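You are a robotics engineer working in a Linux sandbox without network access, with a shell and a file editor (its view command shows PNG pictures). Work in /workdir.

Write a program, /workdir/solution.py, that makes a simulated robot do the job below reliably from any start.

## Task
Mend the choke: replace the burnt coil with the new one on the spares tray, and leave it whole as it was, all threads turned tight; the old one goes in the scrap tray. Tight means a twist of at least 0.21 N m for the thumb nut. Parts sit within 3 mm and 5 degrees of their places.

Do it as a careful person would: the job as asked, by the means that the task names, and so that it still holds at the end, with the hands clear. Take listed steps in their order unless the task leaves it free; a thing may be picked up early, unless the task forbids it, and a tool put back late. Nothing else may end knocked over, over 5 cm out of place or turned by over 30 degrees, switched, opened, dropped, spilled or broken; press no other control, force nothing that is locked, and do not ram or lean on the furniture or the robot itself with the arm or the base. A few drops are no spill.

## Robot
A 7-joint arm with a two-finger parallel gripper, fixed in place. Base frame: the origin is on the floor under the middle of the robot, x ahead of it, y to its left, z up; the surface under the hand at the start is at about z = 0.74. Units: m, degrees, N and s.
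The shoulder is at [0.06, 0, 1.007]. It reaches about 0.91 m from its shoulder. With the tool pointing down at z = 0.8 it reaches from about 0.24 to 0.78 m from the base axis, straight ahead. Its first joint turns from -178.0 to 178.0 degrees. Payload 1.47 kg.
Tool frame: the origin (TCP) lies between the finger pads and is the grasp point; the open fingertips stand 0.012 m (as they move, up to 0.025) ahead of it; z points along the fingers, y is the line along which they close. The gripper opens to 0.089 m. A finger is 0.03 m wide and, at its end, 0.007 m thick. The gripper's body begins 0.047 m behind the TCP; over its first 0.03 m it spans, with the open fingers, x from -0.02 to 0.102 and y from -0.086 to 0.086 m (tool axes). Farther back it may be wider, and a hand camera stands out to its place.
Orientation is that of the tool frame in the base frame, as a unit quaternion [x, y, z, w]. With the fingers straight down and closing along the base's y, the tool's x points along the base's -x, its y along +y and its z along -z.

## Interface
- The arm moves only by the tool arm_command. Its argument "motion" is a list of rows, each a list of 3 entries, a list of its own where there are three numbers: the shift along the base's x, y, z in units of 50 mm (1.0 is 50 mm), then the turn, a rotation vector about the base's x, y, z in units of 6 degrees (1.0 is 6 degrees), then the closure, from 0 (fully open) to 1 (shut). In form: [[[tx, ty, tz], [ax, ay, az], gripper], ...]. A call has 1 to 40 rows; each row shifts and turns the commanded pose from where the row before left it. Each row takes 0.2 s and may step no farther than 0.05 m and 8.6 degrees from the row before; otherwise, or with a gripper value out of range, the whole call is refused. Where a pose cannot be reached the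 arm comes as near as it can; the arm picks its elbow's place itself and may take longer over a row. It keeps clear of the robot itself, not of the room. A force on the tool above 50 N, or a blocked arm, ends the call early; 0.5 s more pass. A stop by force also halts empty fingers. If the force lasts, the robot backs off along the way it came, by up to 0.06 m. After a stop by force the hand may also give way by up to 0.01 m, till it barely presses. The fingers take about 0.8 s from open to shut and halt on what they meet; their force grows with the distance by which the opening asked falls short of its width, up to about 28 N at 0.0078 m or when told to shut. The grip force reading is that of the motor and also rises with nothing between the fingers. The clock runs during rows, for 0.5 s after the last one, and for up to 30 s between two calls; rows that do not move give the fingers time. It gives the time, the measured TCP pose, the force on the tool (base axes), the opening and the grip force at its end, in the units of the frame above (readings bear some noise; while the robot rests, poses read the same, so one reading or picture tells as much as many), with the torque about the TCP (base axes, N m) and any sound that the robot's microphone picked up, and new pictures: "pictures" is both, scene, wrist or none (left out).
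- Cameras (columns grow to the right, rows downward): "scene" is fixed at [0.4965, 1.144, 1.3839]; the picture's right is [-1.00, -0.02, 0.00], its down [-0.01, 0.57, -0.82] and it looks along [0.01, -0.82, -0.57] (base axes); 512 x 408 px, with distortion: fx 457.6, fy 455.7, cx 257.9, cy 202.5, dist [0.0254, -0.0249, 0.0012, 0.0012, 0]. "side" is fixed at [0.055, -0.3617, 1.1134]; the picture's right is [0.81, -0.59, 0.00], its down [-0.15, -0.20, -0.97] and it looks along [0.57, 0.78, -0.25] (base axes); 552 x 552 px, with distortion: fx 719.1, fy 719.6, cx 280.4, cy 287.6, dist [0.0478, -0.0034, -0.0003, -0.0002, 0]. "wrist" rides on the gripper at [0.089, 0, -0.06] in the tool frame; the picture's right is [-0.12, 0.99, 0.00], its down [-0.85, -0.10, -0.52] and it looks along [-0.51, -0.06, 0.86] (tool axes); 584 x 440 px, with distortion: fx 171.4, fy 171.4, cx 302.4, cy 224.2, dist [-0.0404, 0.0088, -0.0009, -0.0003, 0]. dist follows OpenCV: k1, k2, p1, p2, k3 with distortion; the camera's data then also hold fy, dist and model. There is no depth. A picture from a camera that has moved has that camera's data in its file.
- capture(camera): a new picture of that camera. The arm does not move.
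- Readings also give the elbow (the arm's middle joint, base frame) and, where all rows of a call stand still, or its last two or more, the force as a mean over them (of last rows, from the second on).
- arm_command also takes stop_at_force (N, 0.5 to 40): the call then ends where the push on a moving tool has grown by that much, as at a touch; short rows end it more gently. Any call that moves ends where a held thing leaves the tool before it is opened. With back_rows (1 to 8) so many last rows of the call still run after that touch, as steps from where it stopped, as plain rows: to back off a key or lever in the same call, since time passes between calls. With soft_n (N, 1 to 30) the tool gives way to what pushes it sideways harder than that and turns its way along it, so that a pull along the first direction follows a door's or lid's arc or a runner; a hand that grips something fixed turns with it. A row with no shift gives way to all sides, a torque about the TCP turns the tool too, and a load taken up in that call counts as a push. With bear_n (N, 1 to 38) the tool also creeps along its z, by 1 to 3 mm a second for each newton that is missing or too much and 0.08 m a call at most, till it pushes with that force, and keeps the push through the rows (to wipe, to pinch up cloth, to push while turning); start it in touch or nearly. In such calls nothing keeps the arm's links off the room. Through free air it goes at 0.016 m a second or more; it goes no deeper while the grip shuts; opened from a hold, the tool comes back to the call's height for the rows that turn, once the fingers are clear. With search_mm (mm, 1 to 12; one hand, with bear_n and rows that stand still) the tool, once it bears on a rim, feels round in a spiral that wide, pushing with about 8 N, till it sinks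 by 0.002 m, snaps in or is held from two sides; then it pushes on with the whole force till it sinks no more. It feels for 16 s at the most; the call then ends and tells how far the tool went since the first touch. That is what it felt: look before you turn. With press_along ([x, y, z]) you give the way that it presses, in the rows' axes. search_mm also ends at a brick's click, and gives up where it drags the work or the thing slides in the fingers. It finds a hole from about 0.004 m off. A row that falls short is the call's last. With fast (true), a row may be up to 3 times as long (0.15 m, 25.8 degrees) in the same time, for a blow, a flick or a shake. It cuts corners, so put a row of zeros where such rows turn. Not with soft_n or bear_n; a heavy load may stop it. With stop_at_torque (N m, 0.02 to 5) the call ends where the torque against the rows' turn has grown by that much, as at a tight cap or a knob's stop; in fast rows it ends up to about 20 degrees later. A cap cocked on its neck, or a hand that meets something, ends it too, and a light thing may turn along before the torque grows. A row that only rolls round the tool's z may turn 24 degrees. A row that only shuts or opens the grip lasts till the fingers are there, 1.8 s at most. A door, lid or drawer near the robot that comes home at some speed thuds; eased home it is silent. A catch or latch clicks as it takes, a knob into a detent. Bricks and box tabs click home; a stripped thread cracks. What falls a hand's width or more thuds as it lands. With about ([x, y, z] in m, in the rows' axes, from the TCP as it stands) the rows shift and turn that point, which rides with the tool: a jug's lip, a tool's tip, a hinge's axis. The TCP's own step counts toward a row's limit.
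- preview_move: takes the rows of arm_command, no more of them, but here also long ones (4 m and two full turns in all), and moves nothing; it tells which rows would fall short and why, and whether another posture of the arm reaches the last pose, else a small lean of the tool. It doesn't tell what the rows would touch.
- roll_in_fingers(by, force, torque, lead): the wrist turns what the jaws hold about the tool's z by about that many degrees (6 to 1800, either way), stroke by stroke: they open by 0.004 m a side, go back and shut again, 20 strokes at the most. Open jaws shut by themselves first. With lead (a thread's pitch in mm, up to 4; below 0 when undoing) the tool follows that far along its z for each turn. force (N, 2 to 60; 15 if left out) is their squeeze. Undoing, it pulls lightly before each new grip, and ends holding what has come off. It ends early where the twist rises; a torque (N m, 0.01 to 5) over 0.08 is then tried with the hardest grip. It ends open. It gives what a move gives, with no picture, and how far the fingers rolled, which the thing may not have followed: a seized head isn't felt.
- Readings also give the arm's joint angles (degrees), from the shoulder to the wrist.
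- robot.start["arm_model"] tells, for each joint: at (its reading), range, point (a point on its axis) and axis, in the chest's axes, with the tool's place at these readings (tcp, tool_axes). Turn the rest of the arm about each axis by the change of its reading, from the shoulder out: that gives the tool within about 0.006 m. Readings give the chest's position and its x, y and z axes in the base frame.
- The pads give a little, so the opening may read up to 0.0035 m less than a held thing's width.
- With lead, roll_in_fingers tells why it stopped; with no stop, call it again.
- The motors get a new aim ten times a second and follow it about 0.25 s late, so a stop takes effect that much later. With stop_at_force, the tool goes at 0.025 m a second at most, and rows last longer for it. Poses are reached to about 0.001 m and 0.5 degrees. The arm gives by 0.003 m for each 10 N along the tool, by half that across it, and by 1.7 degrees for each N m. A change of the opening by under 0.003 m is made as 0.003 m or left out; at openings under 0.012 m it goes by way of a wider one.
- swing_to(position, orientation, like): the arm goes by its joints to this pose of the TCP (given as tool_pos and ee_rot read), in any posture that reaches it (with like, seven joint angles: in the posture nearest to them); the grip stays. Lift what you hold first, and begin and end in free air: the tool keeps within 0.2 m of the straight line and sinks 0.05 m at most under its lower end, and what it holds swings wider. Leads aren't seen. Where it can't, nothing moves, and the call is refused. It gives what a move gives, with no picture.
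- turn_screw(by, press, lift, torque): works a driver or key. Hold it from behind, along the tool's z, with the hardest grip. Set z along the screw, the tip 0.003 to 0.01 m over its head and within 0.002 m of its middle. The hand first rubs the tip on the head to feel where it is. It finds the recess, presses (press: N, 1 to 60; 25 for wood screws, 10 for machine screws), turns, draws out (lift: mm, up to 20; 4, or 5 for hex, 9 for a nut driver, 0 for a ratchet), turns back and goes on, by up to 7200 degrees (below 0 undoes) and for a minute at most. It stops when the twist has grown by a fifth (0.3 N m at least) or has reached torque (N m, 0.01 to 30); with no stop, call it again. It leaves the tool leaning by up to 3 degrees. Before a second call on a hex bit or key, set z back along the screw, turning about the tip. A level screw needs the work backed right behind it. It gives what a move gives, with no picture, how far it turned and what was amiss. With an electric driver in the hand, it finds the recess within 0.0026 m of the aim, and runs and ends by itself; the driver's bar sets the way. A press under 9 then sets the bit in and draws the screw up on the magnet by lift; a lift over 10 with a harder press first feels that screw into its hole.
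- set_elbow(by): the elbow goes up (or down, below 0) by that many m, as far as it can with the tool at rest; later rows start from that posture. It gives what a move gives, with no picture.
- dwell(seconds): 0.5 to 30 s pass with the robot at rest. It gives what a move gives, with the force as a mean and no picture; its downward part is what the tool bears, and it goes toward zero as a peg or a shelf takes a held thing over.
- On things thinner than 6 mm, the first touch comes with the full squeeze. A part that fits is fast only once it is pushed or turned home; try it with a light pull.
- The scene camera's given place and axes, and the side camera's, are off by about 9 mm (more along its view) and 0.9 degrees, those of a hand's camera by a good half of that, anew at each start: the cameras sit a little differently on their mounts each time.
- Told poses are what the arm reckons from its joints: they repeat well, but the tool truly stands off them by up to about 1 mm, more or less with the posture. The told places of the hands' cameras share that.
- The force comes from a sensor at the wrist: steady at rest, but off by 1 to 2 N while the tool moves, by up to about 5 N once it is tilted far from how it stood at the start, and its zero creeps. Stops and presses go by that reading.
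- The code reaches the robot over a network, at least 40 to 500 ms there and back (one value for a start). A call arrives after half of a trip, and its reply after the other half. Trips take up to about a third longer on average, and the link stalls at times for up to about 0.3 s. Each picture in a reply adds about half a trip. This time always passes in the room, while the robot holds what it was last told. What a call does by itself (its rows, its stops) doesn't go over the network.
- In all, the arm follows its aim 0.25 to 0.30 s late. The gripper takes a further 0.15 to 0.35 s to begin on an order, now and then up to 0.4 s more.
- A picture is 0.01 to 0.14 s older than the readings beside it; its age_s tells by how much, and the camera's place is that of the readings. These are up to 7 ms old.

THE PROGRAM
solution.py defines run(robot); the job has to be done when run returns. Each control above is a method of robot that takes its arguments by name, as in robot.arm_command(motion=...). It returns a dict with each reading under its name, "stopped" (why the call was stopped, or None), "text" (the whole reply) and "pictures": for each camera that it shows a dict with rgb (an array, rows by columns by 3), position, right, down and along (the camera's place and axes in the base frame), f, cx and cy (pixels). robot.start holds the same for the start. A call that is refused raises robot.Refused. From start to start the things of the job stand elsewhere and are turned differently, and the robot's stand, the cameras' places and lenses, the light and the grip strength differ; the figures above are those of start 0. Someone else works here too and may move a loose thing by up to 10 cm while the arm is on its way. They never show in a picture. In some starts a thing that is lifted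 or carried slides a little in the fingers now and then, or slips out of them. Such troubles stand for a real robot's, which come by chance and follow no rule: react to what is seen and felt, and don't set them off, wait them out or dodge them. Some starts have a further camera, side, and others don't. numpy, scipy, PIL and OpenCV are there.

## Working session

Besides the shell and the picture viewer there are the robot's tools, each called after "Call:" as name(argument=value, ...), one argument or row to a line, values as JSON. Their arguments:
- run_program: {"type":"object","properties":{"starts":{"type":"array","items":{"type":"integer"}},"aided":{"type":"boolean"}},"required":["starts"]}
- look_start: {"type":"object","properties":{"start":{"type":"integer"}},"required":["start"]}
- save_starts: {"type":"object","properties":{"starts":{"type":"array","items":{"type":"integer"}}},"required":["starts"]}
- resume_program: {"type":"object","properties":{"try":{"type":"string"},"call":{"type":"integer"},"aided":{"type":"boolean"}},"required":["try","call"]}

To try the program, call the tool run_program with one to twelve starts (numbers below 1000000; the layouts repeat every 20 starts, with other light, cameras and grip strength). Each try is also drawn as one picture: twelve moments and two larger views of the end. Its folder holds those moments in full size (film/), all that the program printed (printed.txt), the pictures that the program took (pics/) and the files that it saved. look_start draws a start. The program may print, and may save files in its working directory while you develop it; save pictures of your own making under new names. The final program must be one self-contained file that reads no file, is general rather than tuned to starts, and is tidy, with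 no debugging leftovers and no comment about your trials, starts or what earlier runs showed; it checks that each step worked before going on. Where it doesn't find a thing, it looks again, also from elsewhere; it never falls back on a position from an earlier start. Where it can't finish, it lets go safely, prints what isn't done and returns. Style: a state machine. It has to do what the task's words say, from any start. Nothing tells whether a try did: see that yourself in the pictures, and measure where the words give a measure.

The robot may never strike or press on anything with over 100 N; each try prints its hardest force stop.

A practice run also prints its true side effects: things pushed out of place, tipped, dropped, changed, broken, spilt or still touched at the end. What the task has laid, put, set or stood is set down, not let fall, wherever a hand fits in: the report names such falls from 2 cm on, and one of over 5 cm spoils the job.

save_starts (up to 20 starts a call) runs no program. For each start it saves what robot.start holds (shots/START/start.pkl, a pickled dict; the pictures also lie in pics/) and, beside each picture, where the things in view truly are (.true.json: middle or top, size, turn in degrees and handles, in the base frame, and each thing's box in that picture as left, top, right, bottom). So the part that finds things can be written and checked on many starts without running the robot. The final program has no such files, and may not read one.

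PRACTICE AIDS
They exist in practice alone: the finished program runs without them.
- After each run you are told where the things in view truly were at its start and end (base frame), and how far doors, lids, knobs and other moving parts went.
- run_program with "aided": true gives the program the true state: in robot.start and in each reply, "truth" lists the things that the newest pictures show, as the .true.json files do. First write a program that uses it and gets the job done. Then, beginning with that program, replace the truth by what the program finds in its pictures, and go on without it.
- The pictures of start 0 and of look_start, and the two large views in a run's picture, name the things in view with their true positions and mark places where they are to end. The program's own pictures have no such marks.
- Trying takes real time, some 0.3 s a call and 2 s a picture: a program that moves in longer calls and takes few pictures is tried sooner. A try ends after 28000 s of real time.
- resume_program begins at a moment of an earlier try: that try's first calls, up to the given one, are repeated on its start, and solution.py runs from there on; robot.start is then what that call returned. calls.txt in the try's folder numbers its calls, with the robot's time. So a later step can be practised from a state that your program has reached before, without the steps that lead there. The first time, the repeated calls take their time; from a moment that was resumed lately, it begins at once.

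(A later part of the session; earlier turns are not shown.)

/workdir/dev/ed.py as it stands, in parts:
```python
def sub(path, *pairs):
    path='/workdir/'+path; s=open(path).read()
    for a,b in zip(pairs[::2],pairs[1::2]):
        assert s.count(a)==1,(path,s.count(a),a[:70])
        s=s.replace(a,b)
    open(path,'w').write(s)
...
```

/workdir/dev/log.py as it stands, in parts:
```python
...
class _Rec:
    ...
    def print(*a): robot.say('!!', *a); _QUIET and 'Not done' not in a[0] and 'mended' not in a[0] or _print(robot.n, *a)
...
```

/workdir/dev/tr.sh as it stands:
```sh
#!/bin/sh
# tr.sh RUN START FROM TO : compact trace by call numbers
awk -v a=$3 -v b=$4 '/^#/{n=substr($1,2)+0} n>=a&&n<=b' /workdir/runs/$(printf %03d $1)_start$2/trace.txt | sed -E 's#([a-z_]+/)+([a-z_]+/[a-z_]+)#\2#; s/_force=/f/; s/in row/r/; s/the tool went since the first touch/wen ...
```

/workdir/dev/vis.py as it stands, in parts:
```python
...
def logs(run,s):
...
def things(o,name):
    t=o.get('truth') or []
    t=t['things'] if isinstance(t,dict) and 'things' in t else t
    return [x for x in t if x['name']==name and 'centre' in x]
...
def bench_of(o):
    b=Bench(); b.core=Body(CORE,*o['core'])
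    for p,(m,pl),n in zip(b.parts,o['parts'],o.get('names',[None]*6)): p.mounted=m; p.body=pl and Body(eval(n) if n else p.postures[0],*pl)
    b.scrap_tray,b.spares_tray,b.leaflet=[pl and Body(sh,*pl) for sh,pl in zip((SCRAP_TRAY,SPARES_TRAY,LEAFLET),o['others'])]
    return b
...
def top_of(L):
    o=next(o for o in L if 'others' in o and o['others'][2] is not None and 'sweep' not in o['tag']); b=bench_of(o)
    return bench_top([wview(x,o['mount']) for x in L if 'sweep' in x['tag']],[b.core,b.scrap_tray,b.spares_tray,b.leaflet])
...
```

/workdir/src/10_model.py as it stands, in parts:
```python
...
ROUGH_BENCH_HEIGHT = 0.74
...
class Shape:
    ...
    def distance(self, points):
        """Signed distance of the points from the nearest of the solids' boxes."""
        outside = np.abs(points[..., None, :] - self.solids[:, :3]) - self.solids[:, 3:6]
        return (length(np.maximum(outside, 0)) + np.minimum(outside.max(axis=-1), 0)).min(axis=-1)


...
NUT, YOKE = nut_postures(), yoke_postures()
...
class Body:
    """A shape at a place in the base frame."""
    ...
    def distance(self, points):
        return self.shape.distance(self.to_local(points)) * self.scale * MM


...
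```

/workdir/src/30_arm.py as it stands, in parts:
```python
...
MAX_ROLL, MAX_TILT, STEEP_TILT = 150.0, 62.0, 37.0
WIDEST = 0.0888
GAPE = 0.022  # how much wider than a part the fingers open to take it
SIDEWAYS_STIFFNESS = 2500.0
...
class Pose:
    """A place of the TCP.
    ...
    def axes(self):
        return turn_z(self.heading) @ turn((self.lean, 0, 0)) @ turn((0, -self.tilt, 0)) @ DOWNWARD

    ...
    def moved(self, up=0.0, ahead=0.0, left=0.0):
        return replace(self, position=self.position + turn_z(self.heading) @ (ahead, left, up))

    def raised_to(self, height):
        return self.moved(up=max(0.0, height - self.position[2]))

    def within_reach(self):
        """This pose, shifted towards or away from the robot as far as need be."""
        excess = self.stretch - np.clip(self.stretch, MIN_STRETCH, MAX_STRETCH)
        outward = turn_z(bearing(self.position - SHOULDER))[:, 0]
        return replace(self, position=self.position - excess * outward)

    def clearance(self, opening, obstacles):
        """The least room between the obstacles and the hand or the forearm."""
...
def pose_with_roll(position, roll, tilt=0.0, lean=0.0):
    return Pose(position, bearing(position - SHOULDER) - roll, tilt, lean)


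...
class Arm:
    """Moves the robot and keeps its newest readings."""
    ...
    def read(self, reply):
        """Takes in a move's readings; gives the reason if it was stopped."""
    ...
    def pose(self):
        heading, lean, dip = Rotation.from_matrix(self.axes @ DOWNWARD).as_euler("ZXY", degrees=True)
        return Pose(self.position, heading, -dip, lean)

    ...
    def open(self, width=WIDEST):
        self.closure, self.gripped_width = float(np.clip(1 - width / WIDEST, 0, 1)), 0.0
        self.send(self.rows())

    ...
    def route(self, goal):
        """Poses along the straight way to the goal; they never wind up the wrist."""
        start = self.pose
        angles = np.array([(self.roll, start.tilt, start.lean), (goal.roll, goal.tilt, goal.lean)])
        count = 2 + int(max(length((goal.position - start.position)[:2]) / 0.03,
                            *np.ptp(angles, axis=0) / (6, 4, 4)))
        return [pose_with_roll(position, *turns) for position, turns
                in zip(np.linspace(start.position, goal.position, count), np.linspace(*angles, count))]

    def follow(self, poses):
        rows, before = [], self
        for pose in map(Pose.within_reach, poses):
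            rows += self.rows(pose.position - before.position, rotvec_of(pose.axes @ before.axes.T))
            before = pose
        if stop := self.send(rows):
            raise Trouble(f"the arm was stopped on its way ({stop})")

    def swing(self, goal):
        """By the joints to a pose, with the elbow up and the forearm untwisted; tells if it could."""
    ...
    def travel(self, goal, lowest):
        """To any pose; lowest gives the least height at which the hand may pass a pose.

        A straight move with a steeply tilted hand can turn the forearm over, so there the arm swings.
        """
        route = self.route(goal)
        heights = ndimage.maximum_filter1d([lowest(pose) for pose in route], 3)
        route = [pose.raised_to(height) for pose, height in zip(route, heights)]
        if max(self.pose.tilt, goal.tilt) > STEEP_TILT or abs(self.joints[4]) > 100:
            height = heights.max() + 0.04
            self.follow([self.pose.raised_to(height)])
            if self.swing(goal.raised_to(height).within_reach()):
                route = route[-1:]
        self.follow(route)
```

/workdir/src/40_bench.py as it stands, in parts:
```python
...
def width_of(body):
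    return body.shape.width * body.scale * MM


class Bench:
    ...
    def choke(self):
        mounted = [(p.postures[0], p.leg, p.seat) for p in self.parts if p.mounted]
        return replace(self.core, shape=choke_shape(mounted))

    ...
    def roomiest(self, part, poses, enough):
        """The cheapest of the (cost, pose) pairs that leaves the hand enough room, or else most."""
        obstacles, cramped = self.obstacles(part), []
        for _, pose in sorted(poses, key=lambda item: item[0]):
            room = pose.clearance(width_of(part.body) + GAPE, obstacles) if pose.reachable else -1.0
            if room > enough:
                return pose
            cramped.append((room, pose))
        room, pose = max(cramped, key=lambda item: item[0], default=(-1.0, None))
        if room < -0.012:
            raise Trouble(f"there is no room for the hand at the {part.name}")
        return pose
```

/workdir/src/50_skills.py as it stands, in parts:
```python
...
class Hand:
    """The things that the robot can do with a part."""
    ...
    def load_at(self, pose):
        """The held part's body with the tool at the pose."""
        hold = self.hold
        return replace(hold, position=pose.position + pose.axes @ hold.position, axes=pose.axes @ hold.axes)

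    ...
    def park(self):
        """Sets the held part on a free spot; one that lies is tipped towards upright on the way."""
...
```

```bash
cd /workdir && cat dev/base.py | head -60; cat dev/t12.py; python3 dev/ev.py 22 7 298 445 40
```

```text
import numpy as np, pickle, time
from scipy.spatial.transform import Rotation as Rot
np.set_printoptions(precision=4,suppress=True,linewidth=200)
DOWN=np.diag([-1.,1,-1])
def rz(a): return Rot.from_euler('z',a,degrees=True).as_matrix()
def ry(a): return Rot.from_euler('y',a,degrees=True).as_matrix()
def rx(a): return Rot.from_euler('x',a,degrees=True).as_matrix()
def down(yaw,tilt=0): return rz(yaw)@ry(-tilt)@DOWN
class A:
    def __init__(s,robot):
        s.r=robot; s.log=[]; s.take(robot.start,'start'); s.g=0. if robot.start['gripper_force']<5 else 1.
        if s.g==0: s.g=max(0,1-robot.start['grip_width']/.089)
    def take(s,o,tag,full=False):
        s.o=o; s.p=np.array(o['tool_pos']); s.R=Rot.from_quat(o['ee_rot']).as_matrix()
        if o.get('pictures'): s.log.append(dict(o,tag=tag))
        if full: print(tag,'\n',o['text'],[k for k in o])
        else: print(tag,'t',o['clock'],s.p,Rot.from_matrix(s.R@DOWN).as_euler('ZYX',degrees=True).round(2),'F',o['wrist_force'],'M',o['moment'],'w',o['grip_width'],o['gripper_force'],o['joint angles'],o['stopped'])
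        return o
    def rows(s,p,R=None,g=None,step=.04,rot=8.,hold=0):
        R=s.R if R is None else R
        if g is not None: s.g=g
        d=np.array(p)-s.p; w=np.degrees(Rot.from_matrix(R@s.R.T).as_rotvec())
        n=int(max(1,np.ceil(np.linalg.norm(d)/step),np.ceil(np.linalg.norm(w)/rot)))
        return [[(d/n/.05).tolist(),(w/n/6).tolist(),s.g]]*n+[[[0,0,0],[0,0,0],s.g]]*hold
    def go(s,p,R=None,g=None,step=.04,rot=8.,hold=0,tag='go',full=False,**k):
        rows=s.rows(p,R,g,step,rot,hold)
        while len(rows)>40:
            s.r.arm_command(motion=rows[:40]); rows=rows[40:]
        o=s.take(s.r.arm_command(motion=rows,**k),tag,full)
        print('     err mm',(s.p-p)*1000)
        return o
    def grip(s,g,n=1,tag='grip',full=False,**k):
        s.g=g
        return s.take(s.r.arm_command(motion=[[[0,0,0],[0,0,0],g]]*n,**k),tag,full)
    def save(s): pickle.dump(s.log,open('log.pkl','wb'))
def things(o,name): 
    t=o['truth']
    t=t['things'] if isinstance(t,dict) and 'things' in t else t
    return [x for x in t if x['name']==name and 'centre' in x]
Z=[0,0,0]
def show(a,*names):
    for n in names: print('   ',n,[(x['centre'],x['yaw'],x['tilt']) for x in things(a.o,n)])
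def roll(a,deg,g,lead=1.25,step=23,**k):
    n=int(np.ceil(abs(deg)/step))
    return [[[0,0,lead*deg/360/n/50],[0,0,deg/n/6],g]]*n
def G(w): return float(np.clip(1-w/.0888,0,1))
def side(a): a.log.append(dict(a.r.capture(camera='side'),tag='side'))
from vis import *
import re
def truth_of(L,o,part,b):
    """True record of the part in picture o."""
    name={'new coil':'coil','yoke':'yoke bar'}.get(part.name,part.name); T=things(o,name)
    if part.name=='new coil': T=[t for t in T if length(np.array(t['centre'])-b.core.to_world((-35,0,54)))>.01]
    if name=='thumb nut':
        other=[p for p in b.nuts if p is not part][0]; q=b.core.to_world((other.leg,0,107)) if other.mounted else other.body.position
        T=sorted(T,key=lambda t:-length(np.array(t['centre'])-q))[:1]; T=[t for t in T if length(np.array(t['centre'])-q)>.02]
    return T[0] if T else None
def episodes(run,s):
    n=0; out=[]
    for l in open(f'/workdir/runs/{run:03d}_start{s}/trace.txt'):
        if l[0]=='#': n=int(l.split()[0][1:])
        m=re.match(r'!! RESULT (\w+)#(\d+):(\w+)',l)
        if m: out.append((m[1],int(m[2]),n,m[3]))
    return out
def part_of(L,kind,a):
    i=next(i for i,o in enumerate(L) if o['n']>a); b=bench_of(L[i])
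    if kind!='nut': return {'coil':4,'yoke':2,'burnt':3}[kind]
    c=bench_of(L[i-1]); return int(np.argmax([length(p.body.position-q.body.position) for p,q in zip(b.nuts,c.nuts)]))
if __name__=='__main__':
    run=int(sys.argv[1]); ims=[]
    for d in sorted(glob.glob(f'/workdir/runs/{run:03d}_start*'),key=lambda d:int(d.split('start')[-1])):
        s=int(d.split('start')[-1]); L=logs(run,s)
        for kind,a,e,res in episodes(run,s):
            if res not in ('LOST','3'): continue
            k=part_of(L,kind,a); best=None
            for o in [o for o in L if a<o['n']<e][:7]:
                b=bench_of(o); t=truth_of(L,o,b.parts[k],b)
                if t:
                    c=np.array(t['centre']); v=wview(o); v.blockers+=[b.choke]*int(length((c-b.core.position)[:2])>.05)
                    if best is not None and length(c-best[2])>.005: break
                    q=length(v.eye-c)+(not v.sees(c[None]+.005*UP)[0])
                    if best is None or q<best[0]: best=q,o,c,t,b
            if best:
                q,o,c,t,b=best
                if c[2]>.5: ims.append(crop(o,c,.05 if kind=='nut' else .075,200,f"{s}#{a} z{(c[2]-b.height)*1000:.0f} t{t['tilt']}"))
                else: print(s,a,kind,'floor')
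            else: print(s,a,kind,'unseen')
    sheet(ims,6)
[7] !! a part slipped out of fingers | #299 release 271,-398,840 h-59 t36 w37 | #307 Y1 r.3 273,-427,734 y-63 .72/.68 | #311 Y1 r.02 275,-423,734 y-60 .65/.65 | #316 near-NONE | #320 Y1 r.02 274,-424,734 y-61 .65/.67 | #324 near-NONE | #328 Y1 r.02 274,-423,734 y-61 .65/.75 | #332 near-NONE | #336 Y1 r.02 274,-423,734 y-60 .65/.68 | #340 near-NONE | #344 Y1 r.02 274,-424,734 y-60 .67/.69 | !!EX: yoke is not to be made out | #352 Y1 r.02 274,-424,734 y-61 .63/.69 | #356 near-NONE | #360 Y1 r.02 274,-424,734 y-61 .63/.70 | #364 near-NONE | #368 Y1 r.02 274,-423,734 y-61 .61/.70 | #372 near-NONE | #376 Y1 r.02 274,-424,734 y-61 .63/.70 | #380 near-NONE | #384 Y1 r.02 274,-424,734 y-60 .65/.68 | !!EX: yoke is not to be made out | #392 Y1 r.02 274,-424,734 y-60 .66/.70 | #396 near-NONE | #400 Y1 r.02 275,-424,734 y-60 .64/.70 | #404 near-NONE | #408 Y1 r.02 275,-424,734 y-60 .64/.65 | #412 near-NONE | #416 Y1 r.02 274,-423,734 y-61 .64/.74 | #420 near-NONE | #424 Y1 r.02 275,-423,734 y-59 .65/.68 | !!EX: yoke is not to be made out | !!RESULT yoke#283:LOST/299s | #430 N0 r.02 517,-413,732 y-42 1.00/1.00 | #434 N0 r.015 516,-413,732 y0 1.00/1.00 | #438 shut 516,-413,762 h-42 t0 w30 | #443 release 436,-399,821 h-46 t0 w39 | !!DROPPED thumb nut
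```

```bash
cd /workdir && cat dev/vis.py; cd dev && python3 t12.py 22
```

```text
import os; os.environ["OMP_NUM_THREADS"]=os.environ["OPENBLAS_NUM_THREADS"]="1"
import sys,pickle,glob,time,types
sys.path.insert(0,'/workdir/dev')
_m=types.ModuleType('sol'); sys.modules['sol']=_m
exec(compile(''.join(open(f).read() for f in sorted(glob.glob('/workdir/src/*.py'))),'sol','exec'),_m.__dict__)
from sol import *
np.set_printoptions(precision=4,suppress=True,linewidth=200)
WHOLE=choke_shape([(NUT[0],-35,100),(NUT[0],35,100),(YOKE[0],0,82),(GOOD_COIL[0],-35,30),(BURNT_COIL[0],35,30)])
def wview(o,mount=None):
    mount=o.get('mount',np.zeros(6)) if mount is None else mount
    return View(o['pictures']['wrist'],o['white'],mount,[hand_body(np.array(o['tool_pos']),Rotation.from_quat(o['ee_rot']).as_matrix(),o['grip_width'])])
def draw(view,bodies,size=400,margin=12,text=None,gamma=.8):
    if not isinstance(bodies,list): bodies=[bodies]
    P=[]
    for b in bodies:
        e=np.vstack([b.shape.edges,b.shape.loose_edges])
        if not len(e): e=np.vstack([p for c,p in b.shape.patches])
        w=b.to_world(e[:,:3]); P.append(view.project(w[view.sees(w,b)]))
    P=np.vstack(P)
    if not len(P): P=np.array([[0,0],[500,400.]])
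    c=(P.min(0)+P.max(0))/2; h=(P.max(0)-P.min(0)).max()/2+margin; k=size/2/h
    M=np.array([[k,0,size/2-k*c[0]],[0,k,size/2-k*c[1]]])
    im=cv2.warpAffine(np.clip(view.rgb[...,::-1]**gamma*230,0,255).astype(np.uint8),M,(size,size),flags=cv2.INTER_CUBIC)
    for p in P: cv2.circle(im,tuple(np.round((p*k+M[:,2])*16).astype(int).tolist()),14,(255,0,255),-1,cv2.LINE_AA,4)
    if text: cv2.putText(im,text,(3,16),0,.5,(0,255,255),1)
    return im
def sheet(ims,n,path='/workdir/view/a.png'):
    ims=list(ims)+[ims[0]*0]*(-len(ims)%n)
    cv2.imwrite(path,np.vstack([np.hstack(ims[i:i+n]) for i in range(0,len(ims),n)]))

def logs(run,s):
    L=pickle.load(open(f'/workdir/runs/{run:03d}_start{s}/log.pkl','rb'))
    if 'rgb' not in L[0]['pictures']['wrist']:
        for c in ('wrist','scene','side'):
            for o,f in zip([o for o in L if c in o['pictures']],sorted(glob.glob(f'/workdir/runs/{run:03d}_start{s}/pics/*_{c}.png'),key=lambda f:int(f.split('/')[-1].split('_')[0]))):
                o['pictures'][c]['rgb']=cv2.imread(f)[...,::-1]
    w=white_of(L[0]['pictures']['wrist'])
    for o in L: o['white']=w
    return L
def things(o,name):
    t=o.get('truth') or []
    t=t['things'] if isinstance(t,dict) and 'things' in t else t
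    return [x for x in t if x['name']==name and 'centre' in x]
def true_choke(o):
    c=things(o,'choke core')[0]; b=things(o,'burnt coil')[0]
    yaw=c['yaw']+180*(abs(wrap(bearing(np.subtract(b['centre'],c['centre']))-c['yaw']))>90)
    sc=(c['size'][0]+c['size'][1]+c['size'][2])/(.15+.084+.112)
    return Body(WHOLE,at_height(c['centre'],(c['foot_top_z'][0]+c['centre'][2]-.056*sc+c['foot_top_z'][1]-.112*sc)/3),turn_z(yaw),sc)
S12=(1,3,5,6,7,9,12,14,15,17,18,19)
def parts_score(v,b):
    out=[]
    for c,p in b.shape.patches:
        w=b.to_world(p[:,:3]); w=w[v.sees(w,b)]
        out.append('%s:%s'%(c,'%.2f'%sample(v.colours[c],v.project(w)[None]).mean() if len(w)>2 else '-'))
    return ' '.join(out)
def why(v,b,r,F,yr=180,n=2):
    R=[]
    for sc,t in search(v,b,r,.003,yr)[:n]:
        t2=refine([v],t,F); t3=fit([v],t2,F); R.append(t3)
        print('   cand %.2f'%sc,((t3.position-b.position)*1000).round(),'yaw %.0f %.0f %.0f sc %.3f'%(t.yaw,t2.yaw,t3.yaw,t3.scale/b.scale),'col %.2f edge %.2f'%(colour_match(v,t3)[0],edge_support(v,t3)),parts_score(v,t3))
    if not R: print('   no cand',parts_score(v,b))
    return R[0] if R else b

def bench_of(o):
    b=Bench(); b.core=Body(CORE,*o['core'])
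    for p,(m,pl),n in zip(b.parts,o['parts'],o.get('names',[None]*6)): p.mounted=m; p.body=pl and Body(eval(n) if n else p.postures[0],*pl)
    b.scrap_tray,b.spares_tray,b.leaflet=[pl and Body(sh,*pl) for sh,pl in zip((SCRAP_TRAY,SPARES_TRAY,LEAFLET),o['others'])]
    return b
def tool(o): return np.array(o['tool_pos']),Rotation.from_quat(o['ee_rot']).as_matrix()
def carried(o):
    if o.get('held') is None: return None
    p,R=tool(o); h=o['hold']; return Body(eval(o['holdname']) if 'holdname' in o else Bench().parts[o['held']].postures[0],p+R@h[0],R@h[1],h[2])
def raw(o,text=None,size=None):
    im=np.ascontiguousarray(o['pictures']['wrist']['rgb'][...,::-1])
    if size: im=cv2.resize(im,(size,size*3//4),interpolation=cv2.INTER_AREA)
    if text: cv2.putText(im,text,(3,16),0,.5,(0,255,255),1)
    return im
def crop(o,c,half=.05,size=300,text=None,gamma=.8):
    v=wview(o); P=v.project(np.array(c)+np.array(list(product((-1,1),repeat=3)))*half*.6)
    if P.min()<-900: return np.zeros((size,size,3),np.uint8)
    c=(P.min(0)+P.max(0))/2; h=(P.max(0)-P.min(0)).max()/2; k=size/2/h
    M=np.array([[k,0,size/2-k*c[0]],[0,k,size/2-k*c[1]]])
    im=cv2.warpAffine(np.clip(v.rgb[...,::-1]**gamma*230,0,255).astype(np.uint8),M,(size,size),flags=cv2.INTER_CUBIC)
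    if text: cv2.putText(im,text,(3,16),0,.5,(0,255,255),1)
    return im
from itertools import product

def top_of(L):
    o=next(o for o in L if 'others' in o and o['others'][2] is not None and 'sweep' not in o['tag']); b=bench_of(o)
    return bench_top([wview(x,o['mount']) for x in L if 'sweep' in x['tag']],[b.core,b.scrap_tray,b.spares_tray,b.leaflet])
def pmap(f,items):
    import multiprocessing as mp
    cv2.setNumThreads(1)
    with mp.Pool(2) as P: return P.map(f,items,1)
13 779 nut floor
13 899 nut unseen
13 1023 nut unseen
13 1115 yoke unseen
```

View /workdir/view/a.png

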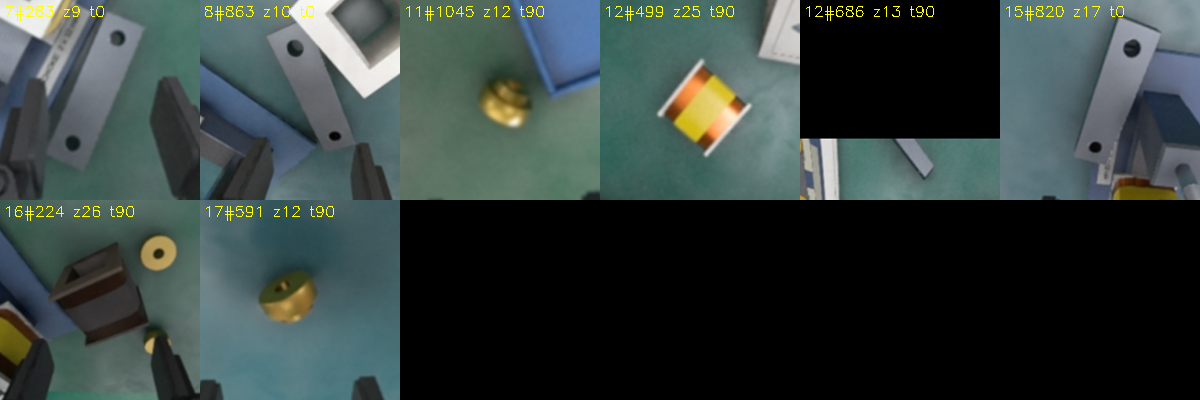

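```bash
cd /workdir && python3 dev/ev.py 22 13 779 1200 40; dev/tr.sh 22 13 895 910 170
```

```text
[13] !!DROPPED thumb nut | #783 N1 r.3 587,283,742 y-88 .88/.70 | #789 N1 r.3 605,260,738 y19 .84/.69 | #793 N1 r.3 654,282,746 y115 .86/.69 | #795 N1 r.3 601,263,747 y-171 .91/.78 | #799 N1 r.07 550,402,776 y11 .78/.90 | #801 N0 r.07 564,348,845 y4 .84/.72 | #803 N1 r.07 556,400,821 y31 .85/.80 | #805 N1 r.07 552,337,825 y-175 .82/.74 | !!: thumb nut is not to be found | #811 N1 r.3 568,279,744 y-61 .90/.76 | #813 N1 r.3 589,289,741 y107 .78/.71 | #815 N1 r.02 587,288,741 y117 .78/.70 | #819 N1 r.015 589,287,748 y-88 .89/.66 | #820 approach 588,266,817 h93 t0 F[-0.3,-0.1,0.3] | !! hand did not get to its place | #826 N0 r.3 655,281,747 y-9 .69/.69 | #828 N0 r.02 655,281,747 y-10 1.00/1.00 | #832 N1 r.015 656,283,745 y6 .92/.66 | #836 N1 r.015 656,282,744 y-1 .94/.66 | #839 shut 655,282,776 h6 t-5 w26 | #850 release 442,294,773 h37 t62 w36 | #855 N1 r.3 456,296,743 y-140 .99/.87 | #861 N1 r.02 456,299,743 y-141 .98/.96 | #865 N1 r.015 458,301,744 y-144 .99/.84 | #868 shut 453,296,779 h63 t25 w28 | !! a part slipped out of fingers | #871 release 459,235,821 h31 t25 w36 | #877 N0 r.3 476,182,745 y5 1.00/1.00 | #879 N0 r.02 476,182,745 y5 1.00/1.00 | #883 N0 r.015 477,183,748 y0 1.00/1.00 | #887 shut 477,182,776 h26 t-0 w26 | #896 release 602,357,776 h-7 t-0 w36 | #899 N0 r.02 602,356,748 y-9 .99/1.00 | !!RESULT nut#779:3/232s | #903 N1 r.3 602,357,748 y-102 .94/.69 | #905 N1 r.3 601,358,751 y-15 .97/.71 | #909 N1 r.015 603,356,746 y3 .87/.67 | !! hand did not get to its place | #916 N1 r.02 604,356,746 y5 .64/.72
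#895 t1617.3 ease/rest 3  p[.6016,.3568,.7763] h-6.8 t-.2,.1 j68 F[-.4,.0,.6] M.02 w.0265 g28 
#896 t1618.6 release/open 1  p[.6016,.3568,.7763] h-6.8 t-.2,.0 j68 F[-.4,.1,.5] M.02 w.0355 g0 
#897 t1620.2 release/move 5  p[.6019,.3568,.8166] h-6.8 t-.1,.0 j68 F[-.7,.2,.4] M.02 w.0355 g0 
#898 t1622.9 travel/follow 10  p[.5602,.3294,.9126] h33.4 t.2,.4 j34 F[-.7,.0,.9] M.02 w.0355 g0 
#899 PICTURE 151 look_over/look
    locate NUT[0] r.02 [.6016 .3563 .7476] yaw -8.7 sc .947 moved [ .1 -.5 -. ] col .99 edge 1.00 .1s
!! RESULT nut#779:3/232s
#900 t1626.1 travel/follow 11  p[.4531,.3863,.9119] h-10.7 t.1,-.0 j91 F[-.5,-.3,.4] M.02 w.0355 g0 
#901 PICTURE 152 look_over/look
    locate CHOKE r.02 [.5019 .3772 .7476] yaw -100.4 sc .959 moved [-.1 -.3  . ] col .83 edge .90 .1s
#902 t1629.2 travel/follow 11  p[.61,.2618,.9123] h25.2 t-.2,-.0 j33 F[-.3,-.3,.4] M.04 w.0355 g0 
#903 PICTURE 153 look_over/look
    locate NUT[0] r.02 NONE .0s
    locate NUT[1] r.3 [.6019 .3567 .7478] yaw -102.5 sc .959 moved [-53.3  74.6   .2] col .94 edge .69 2.5s
#904 t1634.7 travel/follow 10  p[.5527,.3677,.9127] h-12.7 t-.1,.1 j80 F[-.8,.2,.1] M.02 w.0355 g0 
#905 PICTURE 154 look_over/look
    locate NUT[1] r.02 NONE .1s
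    locate NUT[1] r.3 [.6006 .3576 .7511] yaw -15.0 sc .959 moved [-1.2  .9  3.5] col .97 edge .71 2.4s
#906 t1638.4 travel/follow 2  p[.5772,.3634,.9133] h-14.6 t-.1,-.5 j79 F[-.6,.0,.4] M.02 w.0355 g0 
#907 t1639.6 sight_closely/open 1  p[.5779,.3629,.9132] h-14.7 t-.0,-.3 j79 F[-.4,-.2,.5] M.02 w.0484 g0 
#908 t1643.6 approach/move 17 f6 p[.5784,.3632,.8313] h-15.2 t-.1,.0 j82 F[-.5,.0,-.1] M.02 w.0484 g0 
#909 PICTURE 155 sight_closely/look
    locate NUT[1] r.015 [.6029 .3564 .7459] yaw 2.6 sc .959 moved [ 2.3 -1.2 -5.2] col .87 edge .67 1.1s
#910 t1647.3 approach/move 12 f6 p[.5963,.3574,.7962] h-15.1 t-10.2,-.0 j74 F[-.5,-.5,.5] M.02 w.0484 g0 
!! EX: the hand did not get to its place
```

```bash
cd /workdir && python3 dev/ev.py 22 11 1045 1200 16; python3 dev/ev.py 22 12 499 600 16;  python3 dev/ev.py 22 12 686 800 12; python3 dev/ev.py 22 15 820 900 24
```

```text
[11] !!DROPPED thumb nut | #1049 N1 r.3 405,465,736 y95 .97/.67 | #1051 N1 r.3 406,462,743 y-128 1.00/.76 | #1055 N1 r.015 405,464,738 y-137 1.00/.86 | #1060 shut 408,469,775 h76 t-15 w24 | !! a part slipped out of fingers | #1062 release 406,468,852 h76 t-15 w34 | #1070 N1 r.3 520,435,737 y69 .91/.79 | #1072 N1 r.02 529,432,737 y71 .91/.82 | #1078 N1 r.015 523,439,736 y70 .99/.81 | #1079 approach 507,419,786 h47 t60 F[-2.2,1.3,1.4] | !! hand did not get to its place | #1089 N1 r.3 530,440,738 y72 .84/.83 | #1095 N1 r.015 525,442,738 y72 .99/.81 | #1096 approach 509,420,818 h48 t60 F[-1.0,0.7,1.1] | !! hand did not get to its place
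[12] !!DROPPED new coil | #505 G1 r.3 287,719,747 y106 .87/.94 | #507 G1 r.02 290,722,747 y107 .94/.91 | !!s no room for hand at new coil | #513 G1 r.02 293,722,747 y107 .83/.88 | !!s no room for hand at new coil | #519 G1 r.02 288,721,747 y107 .96/.85 | !!s no room for hand at new coil | #525 G1 r.02 282,719,747 y107 .81/.84 | !!s no room for hand at new coil | !!RESULT coil#499:LOST/44s | #531 N0 r.02 160,514,745 y79 1.00/1.00 | #535 N0 r.015 160,514,745 y0 1.00/1.00 | #538 shut 159,514,774 h79 t0 w26 | #543 release 297,524,917 h66 t0 w36 | !!DROPPED thumb nut
[12] !!DROPPED yoke | #720 Y0 r.07 322,553,823 y-4 .69/.71 | #730 Y0 r.07 316,524,831 y-9 .57/.70 | #748 Y0 r.07 300,549,818 y-8 .70/.77 | #758 Y1 r.07 316,530,829 y-5 .80/.66 | !!EX: yoke is not to be found | !!RESULT yoke#686:LOST/258s | #764 N0 r.02 159,514,745 y79 1.00/1.00 | #768 N0 r.015 159,514,745 y0 1.00/1.00 | #772 shut 158,514,774 h79 t0 w27 | #777 release 175,515,834 h77 t-0 w36 | !!DROPPED thumb nut
[15] !!DROPPED yoke | #824 Y1 r.3 337,488,749 y55 .84/.76 | #828 Y0 r.015 340,484,754 y55 .99/.94 | #832 Y0 r.015 340,484,755 y55 .99/.94 | #833 approach 339,470,889 h78 t-3 F[-0.6,-0.6,1.4] | !! hand did not get to its place | #839 Y0 r.02 341,485,755 y55 .99/.91 | #843 Y0 r.015 340,484,753 y55 .98/.96 | #844 approach 339,471,889 h79 t-3 F[-0.4,-0.4,1.0] | !! hand did not get to its place | #850 Y0 r.02 341,485,753 y55 .99/.87 | #854 Y0 r.015 340,483,752 y55 .99/.97 | #855 approach 339,470,889 h78 t-3 F[-0.4,-0.8,1.3] | !! hand did not get to its place | #861 Y0 r.02 341,485,752 y55 .97/.90 | #865 Y0 r.015 340,484,754 y55 .98/.94 | #866 approach 340,470,888 h79 t-3 F[-0.3,0.0,0.6] | !! hand did not get to its place | !!RESULT yoke#820:LOST/103s | #872 N0 r.02 516,432,750 y44 1.00/1.00 | #876 N0 r.015 516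,432,750 y-0 1.00/1.00 | #879 shut 516,432,779 h44 t0 w28 | #884 release 471,423,839 h46 t-0 w38 | !!DROPPED thumb nut
```

```bash
cd /workdir/dev && cat > /tmp/a.py <<'E'
from vis import *
L=logs(22,7)
o=L[35]; print(o['joint angles']); b=bench_of(L[36]); b0=bench_of(o)
print(things(o,'yoke bar')[0]['centre'],things(o,'yoke bar')[0]['yaw'],[ (t['centre'],t['yaw']) for t in things(L[37],'yoke bar')], things(o,'choke core')[0]['centre'],things(L[36],'choke core')[0]['centre'])
b0.top=top_of(L)
body=Body(YOKE[0],*o['found'][-1][-1]); b0.yoke.body=body
class R: start=dict(L[0]); Refused=Exception
arm=Arm(R); P=Pose(np.array([.2691,-.387,.7726]),-97.8,35.2); arm.position,arm.axes=P.position,P.axes; arm.joints=list(o['joint angles']); arm.joints[6]=-17; arm.opening=.03
h=Hand(arm,b0); h.held=b0.yoke
h.hold=Body(body.shape,(body.position-arm.position)@arm.axes*(1,0,1),Pose(arm.position,0,arm.pose.tilt).axes.T,b0.core.scale)
print(h.hold.position)
def fol(ps):
    for p in ps: print(p.position,round(p.heading),round(p.tilt),round(p.stretch,3),p.within_reach().position, 'room',round(b0.choke.distance(h.load_at(p.within_reach()).outline).min(),3),round(p.within_reach().clearance(.03,[b0.choke]),3))
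    raise SystemExit
arm.follow=fol
h.park()
E
python3 -c "import sys;sys.path.insert(0,'.');exec(open('/tmp/a.py').read())"
```

```text
[42.1, 54.4, -75.7, 147.9, 81.5, 18.4, -1.5]
[0.284, -0.374, 0.741] -122.0 [([0.27, -0.406, 0.781], -67.0)] [0.335, -0.414, 0.791] [0.335, -0.415, 0.791]
[-0.0358 -0.      0.024 ]
[ 0.2691 -0.387   0.8741] -98 35 0.268 [ 0.2691 -0.387   0.8741] room 0.022 0.035
[ 0.268  -0.384   0.8741] -92 35 0.256 [ 0.268  -0.384   0.8741] room 0.022 0.038
[ 0.267  -0.3809  0.8741] -86 35 0.245 [ 0.2694 -0.3855  0.8741] room 0.02 0.037
[ 0.2659 -0.3779  0.8741] -80 35 0.235 [ 0.2728 -0.3907  0.8741] room 0.018 0.032
[ 0.2648 -0.3748  0.8741] -74 35 0.228 [ 0.2755 -0.3944  0.8741] room 0.016 0.029
[ 0.2637 -0.3718  0.8741] -67 35 0.222 [ 0.2772 -0.3965  0.8741] room 0.015 0.029
[ 0.2627 -0.3688  0.8638] -61 35 0.217 [ 0.2786 -0.3979  0.8638] room 0.005 0.026
[ 0.2616 -0.3657  0.8126] -55 35 0.217 [ 0.2776 -0.3948  0.8126] room -0.004 0.004
[ 0.2605 -0.3627  0.8126] -49 35 0.216 [ 0.2771 -0.3926  0.8126] room 0.002 0.009
[ 0.2594 -0.3597  0.8126] -43 35 0.216 [ 0.2758 -0.3891  0.8126] room 0.004 0.015
[ 0.2584 -0.3566  0.8126] -37 35 0.218 [ 0.2737 -0.3842  0.8126] room 0.006 0.017
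[ 0.2573 -0.3536  0.8126] -31 35 0.222 [ 0.2708 -0.3778  0.8126] room 0.011 0.021
[ 0.2562 -0.3505  0.8126] -25 35 0.228 [ 0.267  -0.3698  0.8126] room 0.017 0.027
[ 0.2552 -0.3475  0.8126] -19 35 0.235 [ 0.2624 -0.3605  0.8126] room 0.027 0.034
[ 0.2541 -0.3445  0.8126] -13 35 0.244 [ 0.2571 -0.3499  0.8126] room 0.036 0.044
[ 0.253  -0.3414  0.8126] -7 35 0.254 [ 0.253  -0.3414  0.8126] room 0.041 0.052
[ 0.2519 -0.3384  0.8126] -1 35 0.265 [ 0.2519 -0.3384  0.8126] room 0.043 0.055
[ 0.2509 -0.3354  0.8126] 5 35 0.276 [ 0.2509 -0.3354  0.8126] room 0.046 0.059
[ 0.2498 -0.3323  0.8126] 11 35 0.288 [ 0.2498 -0.3323  0.8126] room 0.049 0.058
[ 0.2487 -0.3293  0.8126] 18 35 0.301 [ 0.2487 -0.3293  0.8126] room 0.052 0.056
```

```bash
cd /workdir/dev && cat ed.py && python3 - <<'E'
from ed import *
sub('../src/30_arm.py',
'''WIDEST = 0.0888
''','''SWING_HEIGHT = ROUGH_BENCH_HEIGHT + 0.22
WIDEST = 0.0888
''',
'''        return [pose_with_roll(position, *turns) for position, turns
''','''        return [pose_with_roll(position, *turns).within_reach() for position, turns
''',
'''            height = heights.max() + 0.04
            self.follow([self.pose.raised_to(height)])
            if self.swing(goal.raised_to(height).within_reach()):
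''','''            self.follow([self.pose.raised_to(SWING_HEIGHT)])
            if self.swing(goal.raised_to(SWING_HEIGHT).within_reach()):
''')
sub('../src/40_bench.py',
'''        """The cheapest of the (cost, pose) pairs that leaves the hand enough room, or else most."""
        obstacles, cramped = self.obstacles(part), []
        for _, pose in sorted(poses, key=lambda item: item[0]):
            room = pose.clearance(width_of(part.body) + GAPE, obstacles) if pose.reachable else -1.0
''','''        """The cheapest of the (cost, pose) pairs with enough room on the way down, or else with most."""
        obstacles, opening, cramped = self.obstacles(part), width_of(part.body) + GAPE, []
        for _, pose in sorted((item for item in poses if item[1].reachable), key=lambda item: item[0]):
            room = min(pose.moved(up).clearance(opening, obstacles) for up in (0.0, 0.04, 0.08))
''')
E
cat moved.py | head -30
```

```text
def sub(path, *pairs):
    path='/workdir/'+path; s=open(path).read()
    for a,b in zip(pairs[::2],pairs[1::2]):
        assert s.count(a)==1,(path,s.count(a),a[:70])
        s=s.replace(a,b)
    open(path,'w').write(s)
def between(path,a,b,new):
    path='/workdir/'+path; s=open(path).read()
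    assert s.count(a)==1,(s.count(a),a); i=s.index(a); j=s.index(b,i+1) if b else len(s)
    open(path,'w').write(s[:i]+new+s[j:])
# things that moved while not held
import sys; sys.path.insert(0,'dev')
from vis import *
for run in map(int,sys.argv[1:]):
  for d in sorted(glob.glob(f'runs/{run:03d}_start*')):
    L=pickle.load(open(d+'/log.pkl','rb')); last={}; out=[]
    for i,o in enumerate(L):
        for t in o.get('truth') or []:
            if 'centre' not in t: continue
            n=t['name']
            if n=='coil' and t['centre'][2]>things(L[0],'choke core')[0]['foot_top_z'][0]+.04: continue
            if n in('thumb nut','yoke bar','burnt coil'): continue
            c=np.array(t['centre'])
            if n in last and length(c-last[n][1])>.0025: out.append('%s %d-%d(%s) %.0fmm %.0fdeg'%(n,last[n][0],i,o['tag'].split('/')[0][:9],length(c-last[n][1])*1000,wrap(t['yaw']-last[n][2],90)))
            last[n]=(i,c,t['yaw'])
    print(d[5:],'; '.join(out))Traceback (most recent call last):
  File "<stdin>", line 2, in <module>
  File "/workdir/dev/ed.py", line 2, in sub
    path='/workdir/'+path; s=open(path).read()
                             ~~~~^^^^^^
FileNotFoundError: [Errno 2] No such file or directory: '/workdir/../src/30_arm.py'
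```

```bash
cd /workdir/dev && python3 - <<'E'
from ed import *
sub('src/30_arm.py',
'''WIDEST = 0.0888
''','''SWING_HEIGHT = ROUGH_BENCH_HEIGHT + 0.22
WIDEST = 0.0888
''',
'''        return [pose_with_roll(position, *turns) for position, turns
''','''        return [pose_with_roll(position, *turns).within_reach() for position, turns
''',
'''            height = heights.max() + 0.04
            self.follow([self.pose.raised_to(height)])
            if self.swing(goal.raised_to(height).within_reach()):
''','''            self.follow([self.pose.raised_to(SWING_HEIGHT)])
            if self.swing(goal.raised_to(SWING_HEIGHT).within_reach()):
''')
sub('src/40_bench.py',
'''        """The cheapest of the (cost, pose) pairs that leaves the hand enough room, or else most."""
        obstacles, cramped = self.obstacles(part), []
        for _, pose in sorted(poses, key=lambda item: item[0]):
            room = pose.clearance(width_of(part.body) + GAPE, obstacles) if pose.reachable else -1.0
''','''        """The cheapest of the (cost, pose) pairs with enough room on the way down, or else with most."""
        obstacles, opening, cramped = self.obstacles(part), width_of(part.body) + GAPE, []
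        for _, pose in sorted((item for item in poses if item[1].reachable), key=lambda item: item[0]):
            room = min(pose.moved(up).clearance(opening, obstacles) for up in (0.0, 0.04, 0.08))
''')
E
cd .. && python3 dev/moved.py 14 17 20 2>&1 | cut -c1-200 | grep -v ' $'; dev/mk.sh dev dev/quiet.py
```

```text
014_start1 coil 19-20(fit_new_c) 299mm 16deg
014_start10 coil 19-20(fit_new_c) 300mm 30deg; coil 21-23(fit_new_c) 28mm 3deg
014_start12 coil 20-22(fit_new_c) 122mm -43deg
014_start2 coil 19-20(fit_new_c) 341mm -7deg
014_start3 coil 19-20(fit_new_c) 393mm 25deg
014_start4 coil 26-27(fit_new_c) 402mm 4deg; coil 27-28(fit_new_c) 90mm -2deg
014_start5 coil 20-21(fit_new_c) 463mm -37deg; coil 21-22(fit_new_c) 58mm 2deg
014_start6 coil 19-20(fit_new_c) 364mm 41deg
014_start8 coil 19-20(fit_new_c) 257mm -18deg
017_start20 coil 23-24(fit_new_c) 260mm -24deg; choke core 33-34(fit_nuts) 4mm 1deg; choke core 42-43(recover) 4mm -3deg; choke core 46-47(recover) 4mm -4deg; choke core 50-51(recover) 4mm -2deg; chok
017_start21 coil 23-24(fit_new_c) 291mm 14deg; choke core 33-34(fit_nuts) 3mm 2deg; choke core 40-41(fit_nuts) 5mm 2deg; choke core 47-48(fit_nuts) 4mm 2deg; choke core 54-55(fit_nuts) 5mm 2deg; choke
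017_start22 coil 23-24(fit_new_c) 465mm 31deg; choke core 33-34(recover) 8mm 1deg; choke core 40-41(recover) 7mm 1deg; choke core 44-45(recover) 8mm 0deg; choke core 48-49(recover) 11mm 1deg; choke co
017_start27 coil 23-24(fit_new_c) 335mm 15deg; choke core 33-34(recover) 3mm -2deg; choke core 37-38(recover) 4mm 3deg; choke core 41-42(fit_nuts) 4mm 0deg; choke core 53-54(recover) 3mm 1deg
017_start33 coil 23-24(fit_new_c) 425mm 1deg
017_start34 coil 23-24(fit_new_c) 353mm 31deg; choke core 33-34(recover) 10mm 3deg; choke core 37-38(recover) 8mm 3deg; choke core 41-42(recover) 23mm -1deg
017_start35 coil 24-25(fit_new_c) 470mm -19deg; choke core 34-35(recover) 8mm 0deg; choke core 38-39(recover) 8mm -1deg; choke core 42-43(recover) 10mm -1deg; choke core 46-47(recover) 6mm -1deg; chok
017_start36 coil 23-24(fit_new_c) 326mm -42deg; choke core 33-34(recover) 6mm 1deg; choke core 37-38(recover) 6mm 1deg; choke core 41-42(recover) 7mm 1deg; choke core 45-46(recover) 9mm 0deg; choke co
017_start37 coil 23-24(fit_new_c) 322mm 36deg; leaflet 45-46(fit_yoke) 15mm 2deg
017_start38 coil 23-24(fit_new_c) 339mm 13deg; choke core 45-46(recover) 4mm -3deg
017_start39 coil 23-24(fit_new_c) 443mm -41deg; choke core 39-40(fit_nuts) 5mm 7deg; choke core 58-59(fit_nuts) 4mm 2deg; choke core 64-65(recover) 4mm 4deg
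020_start20 coil 23-24(fit_new_c) 260mm -24deg
020_start21 coil 23-24(fit_new_c) 292mm 14deg
020_start35 coil 23-24(fit_new_c) 469mm -18deg
020_start37 coil 24-25(fit_new_c) 322mm 36deg
020_start38 coil 23-24(fit_new_c) 341mm 12deg
020_start39 coil 24-25(fit_new_c) 445mm -40deg
1637 solution.py
```

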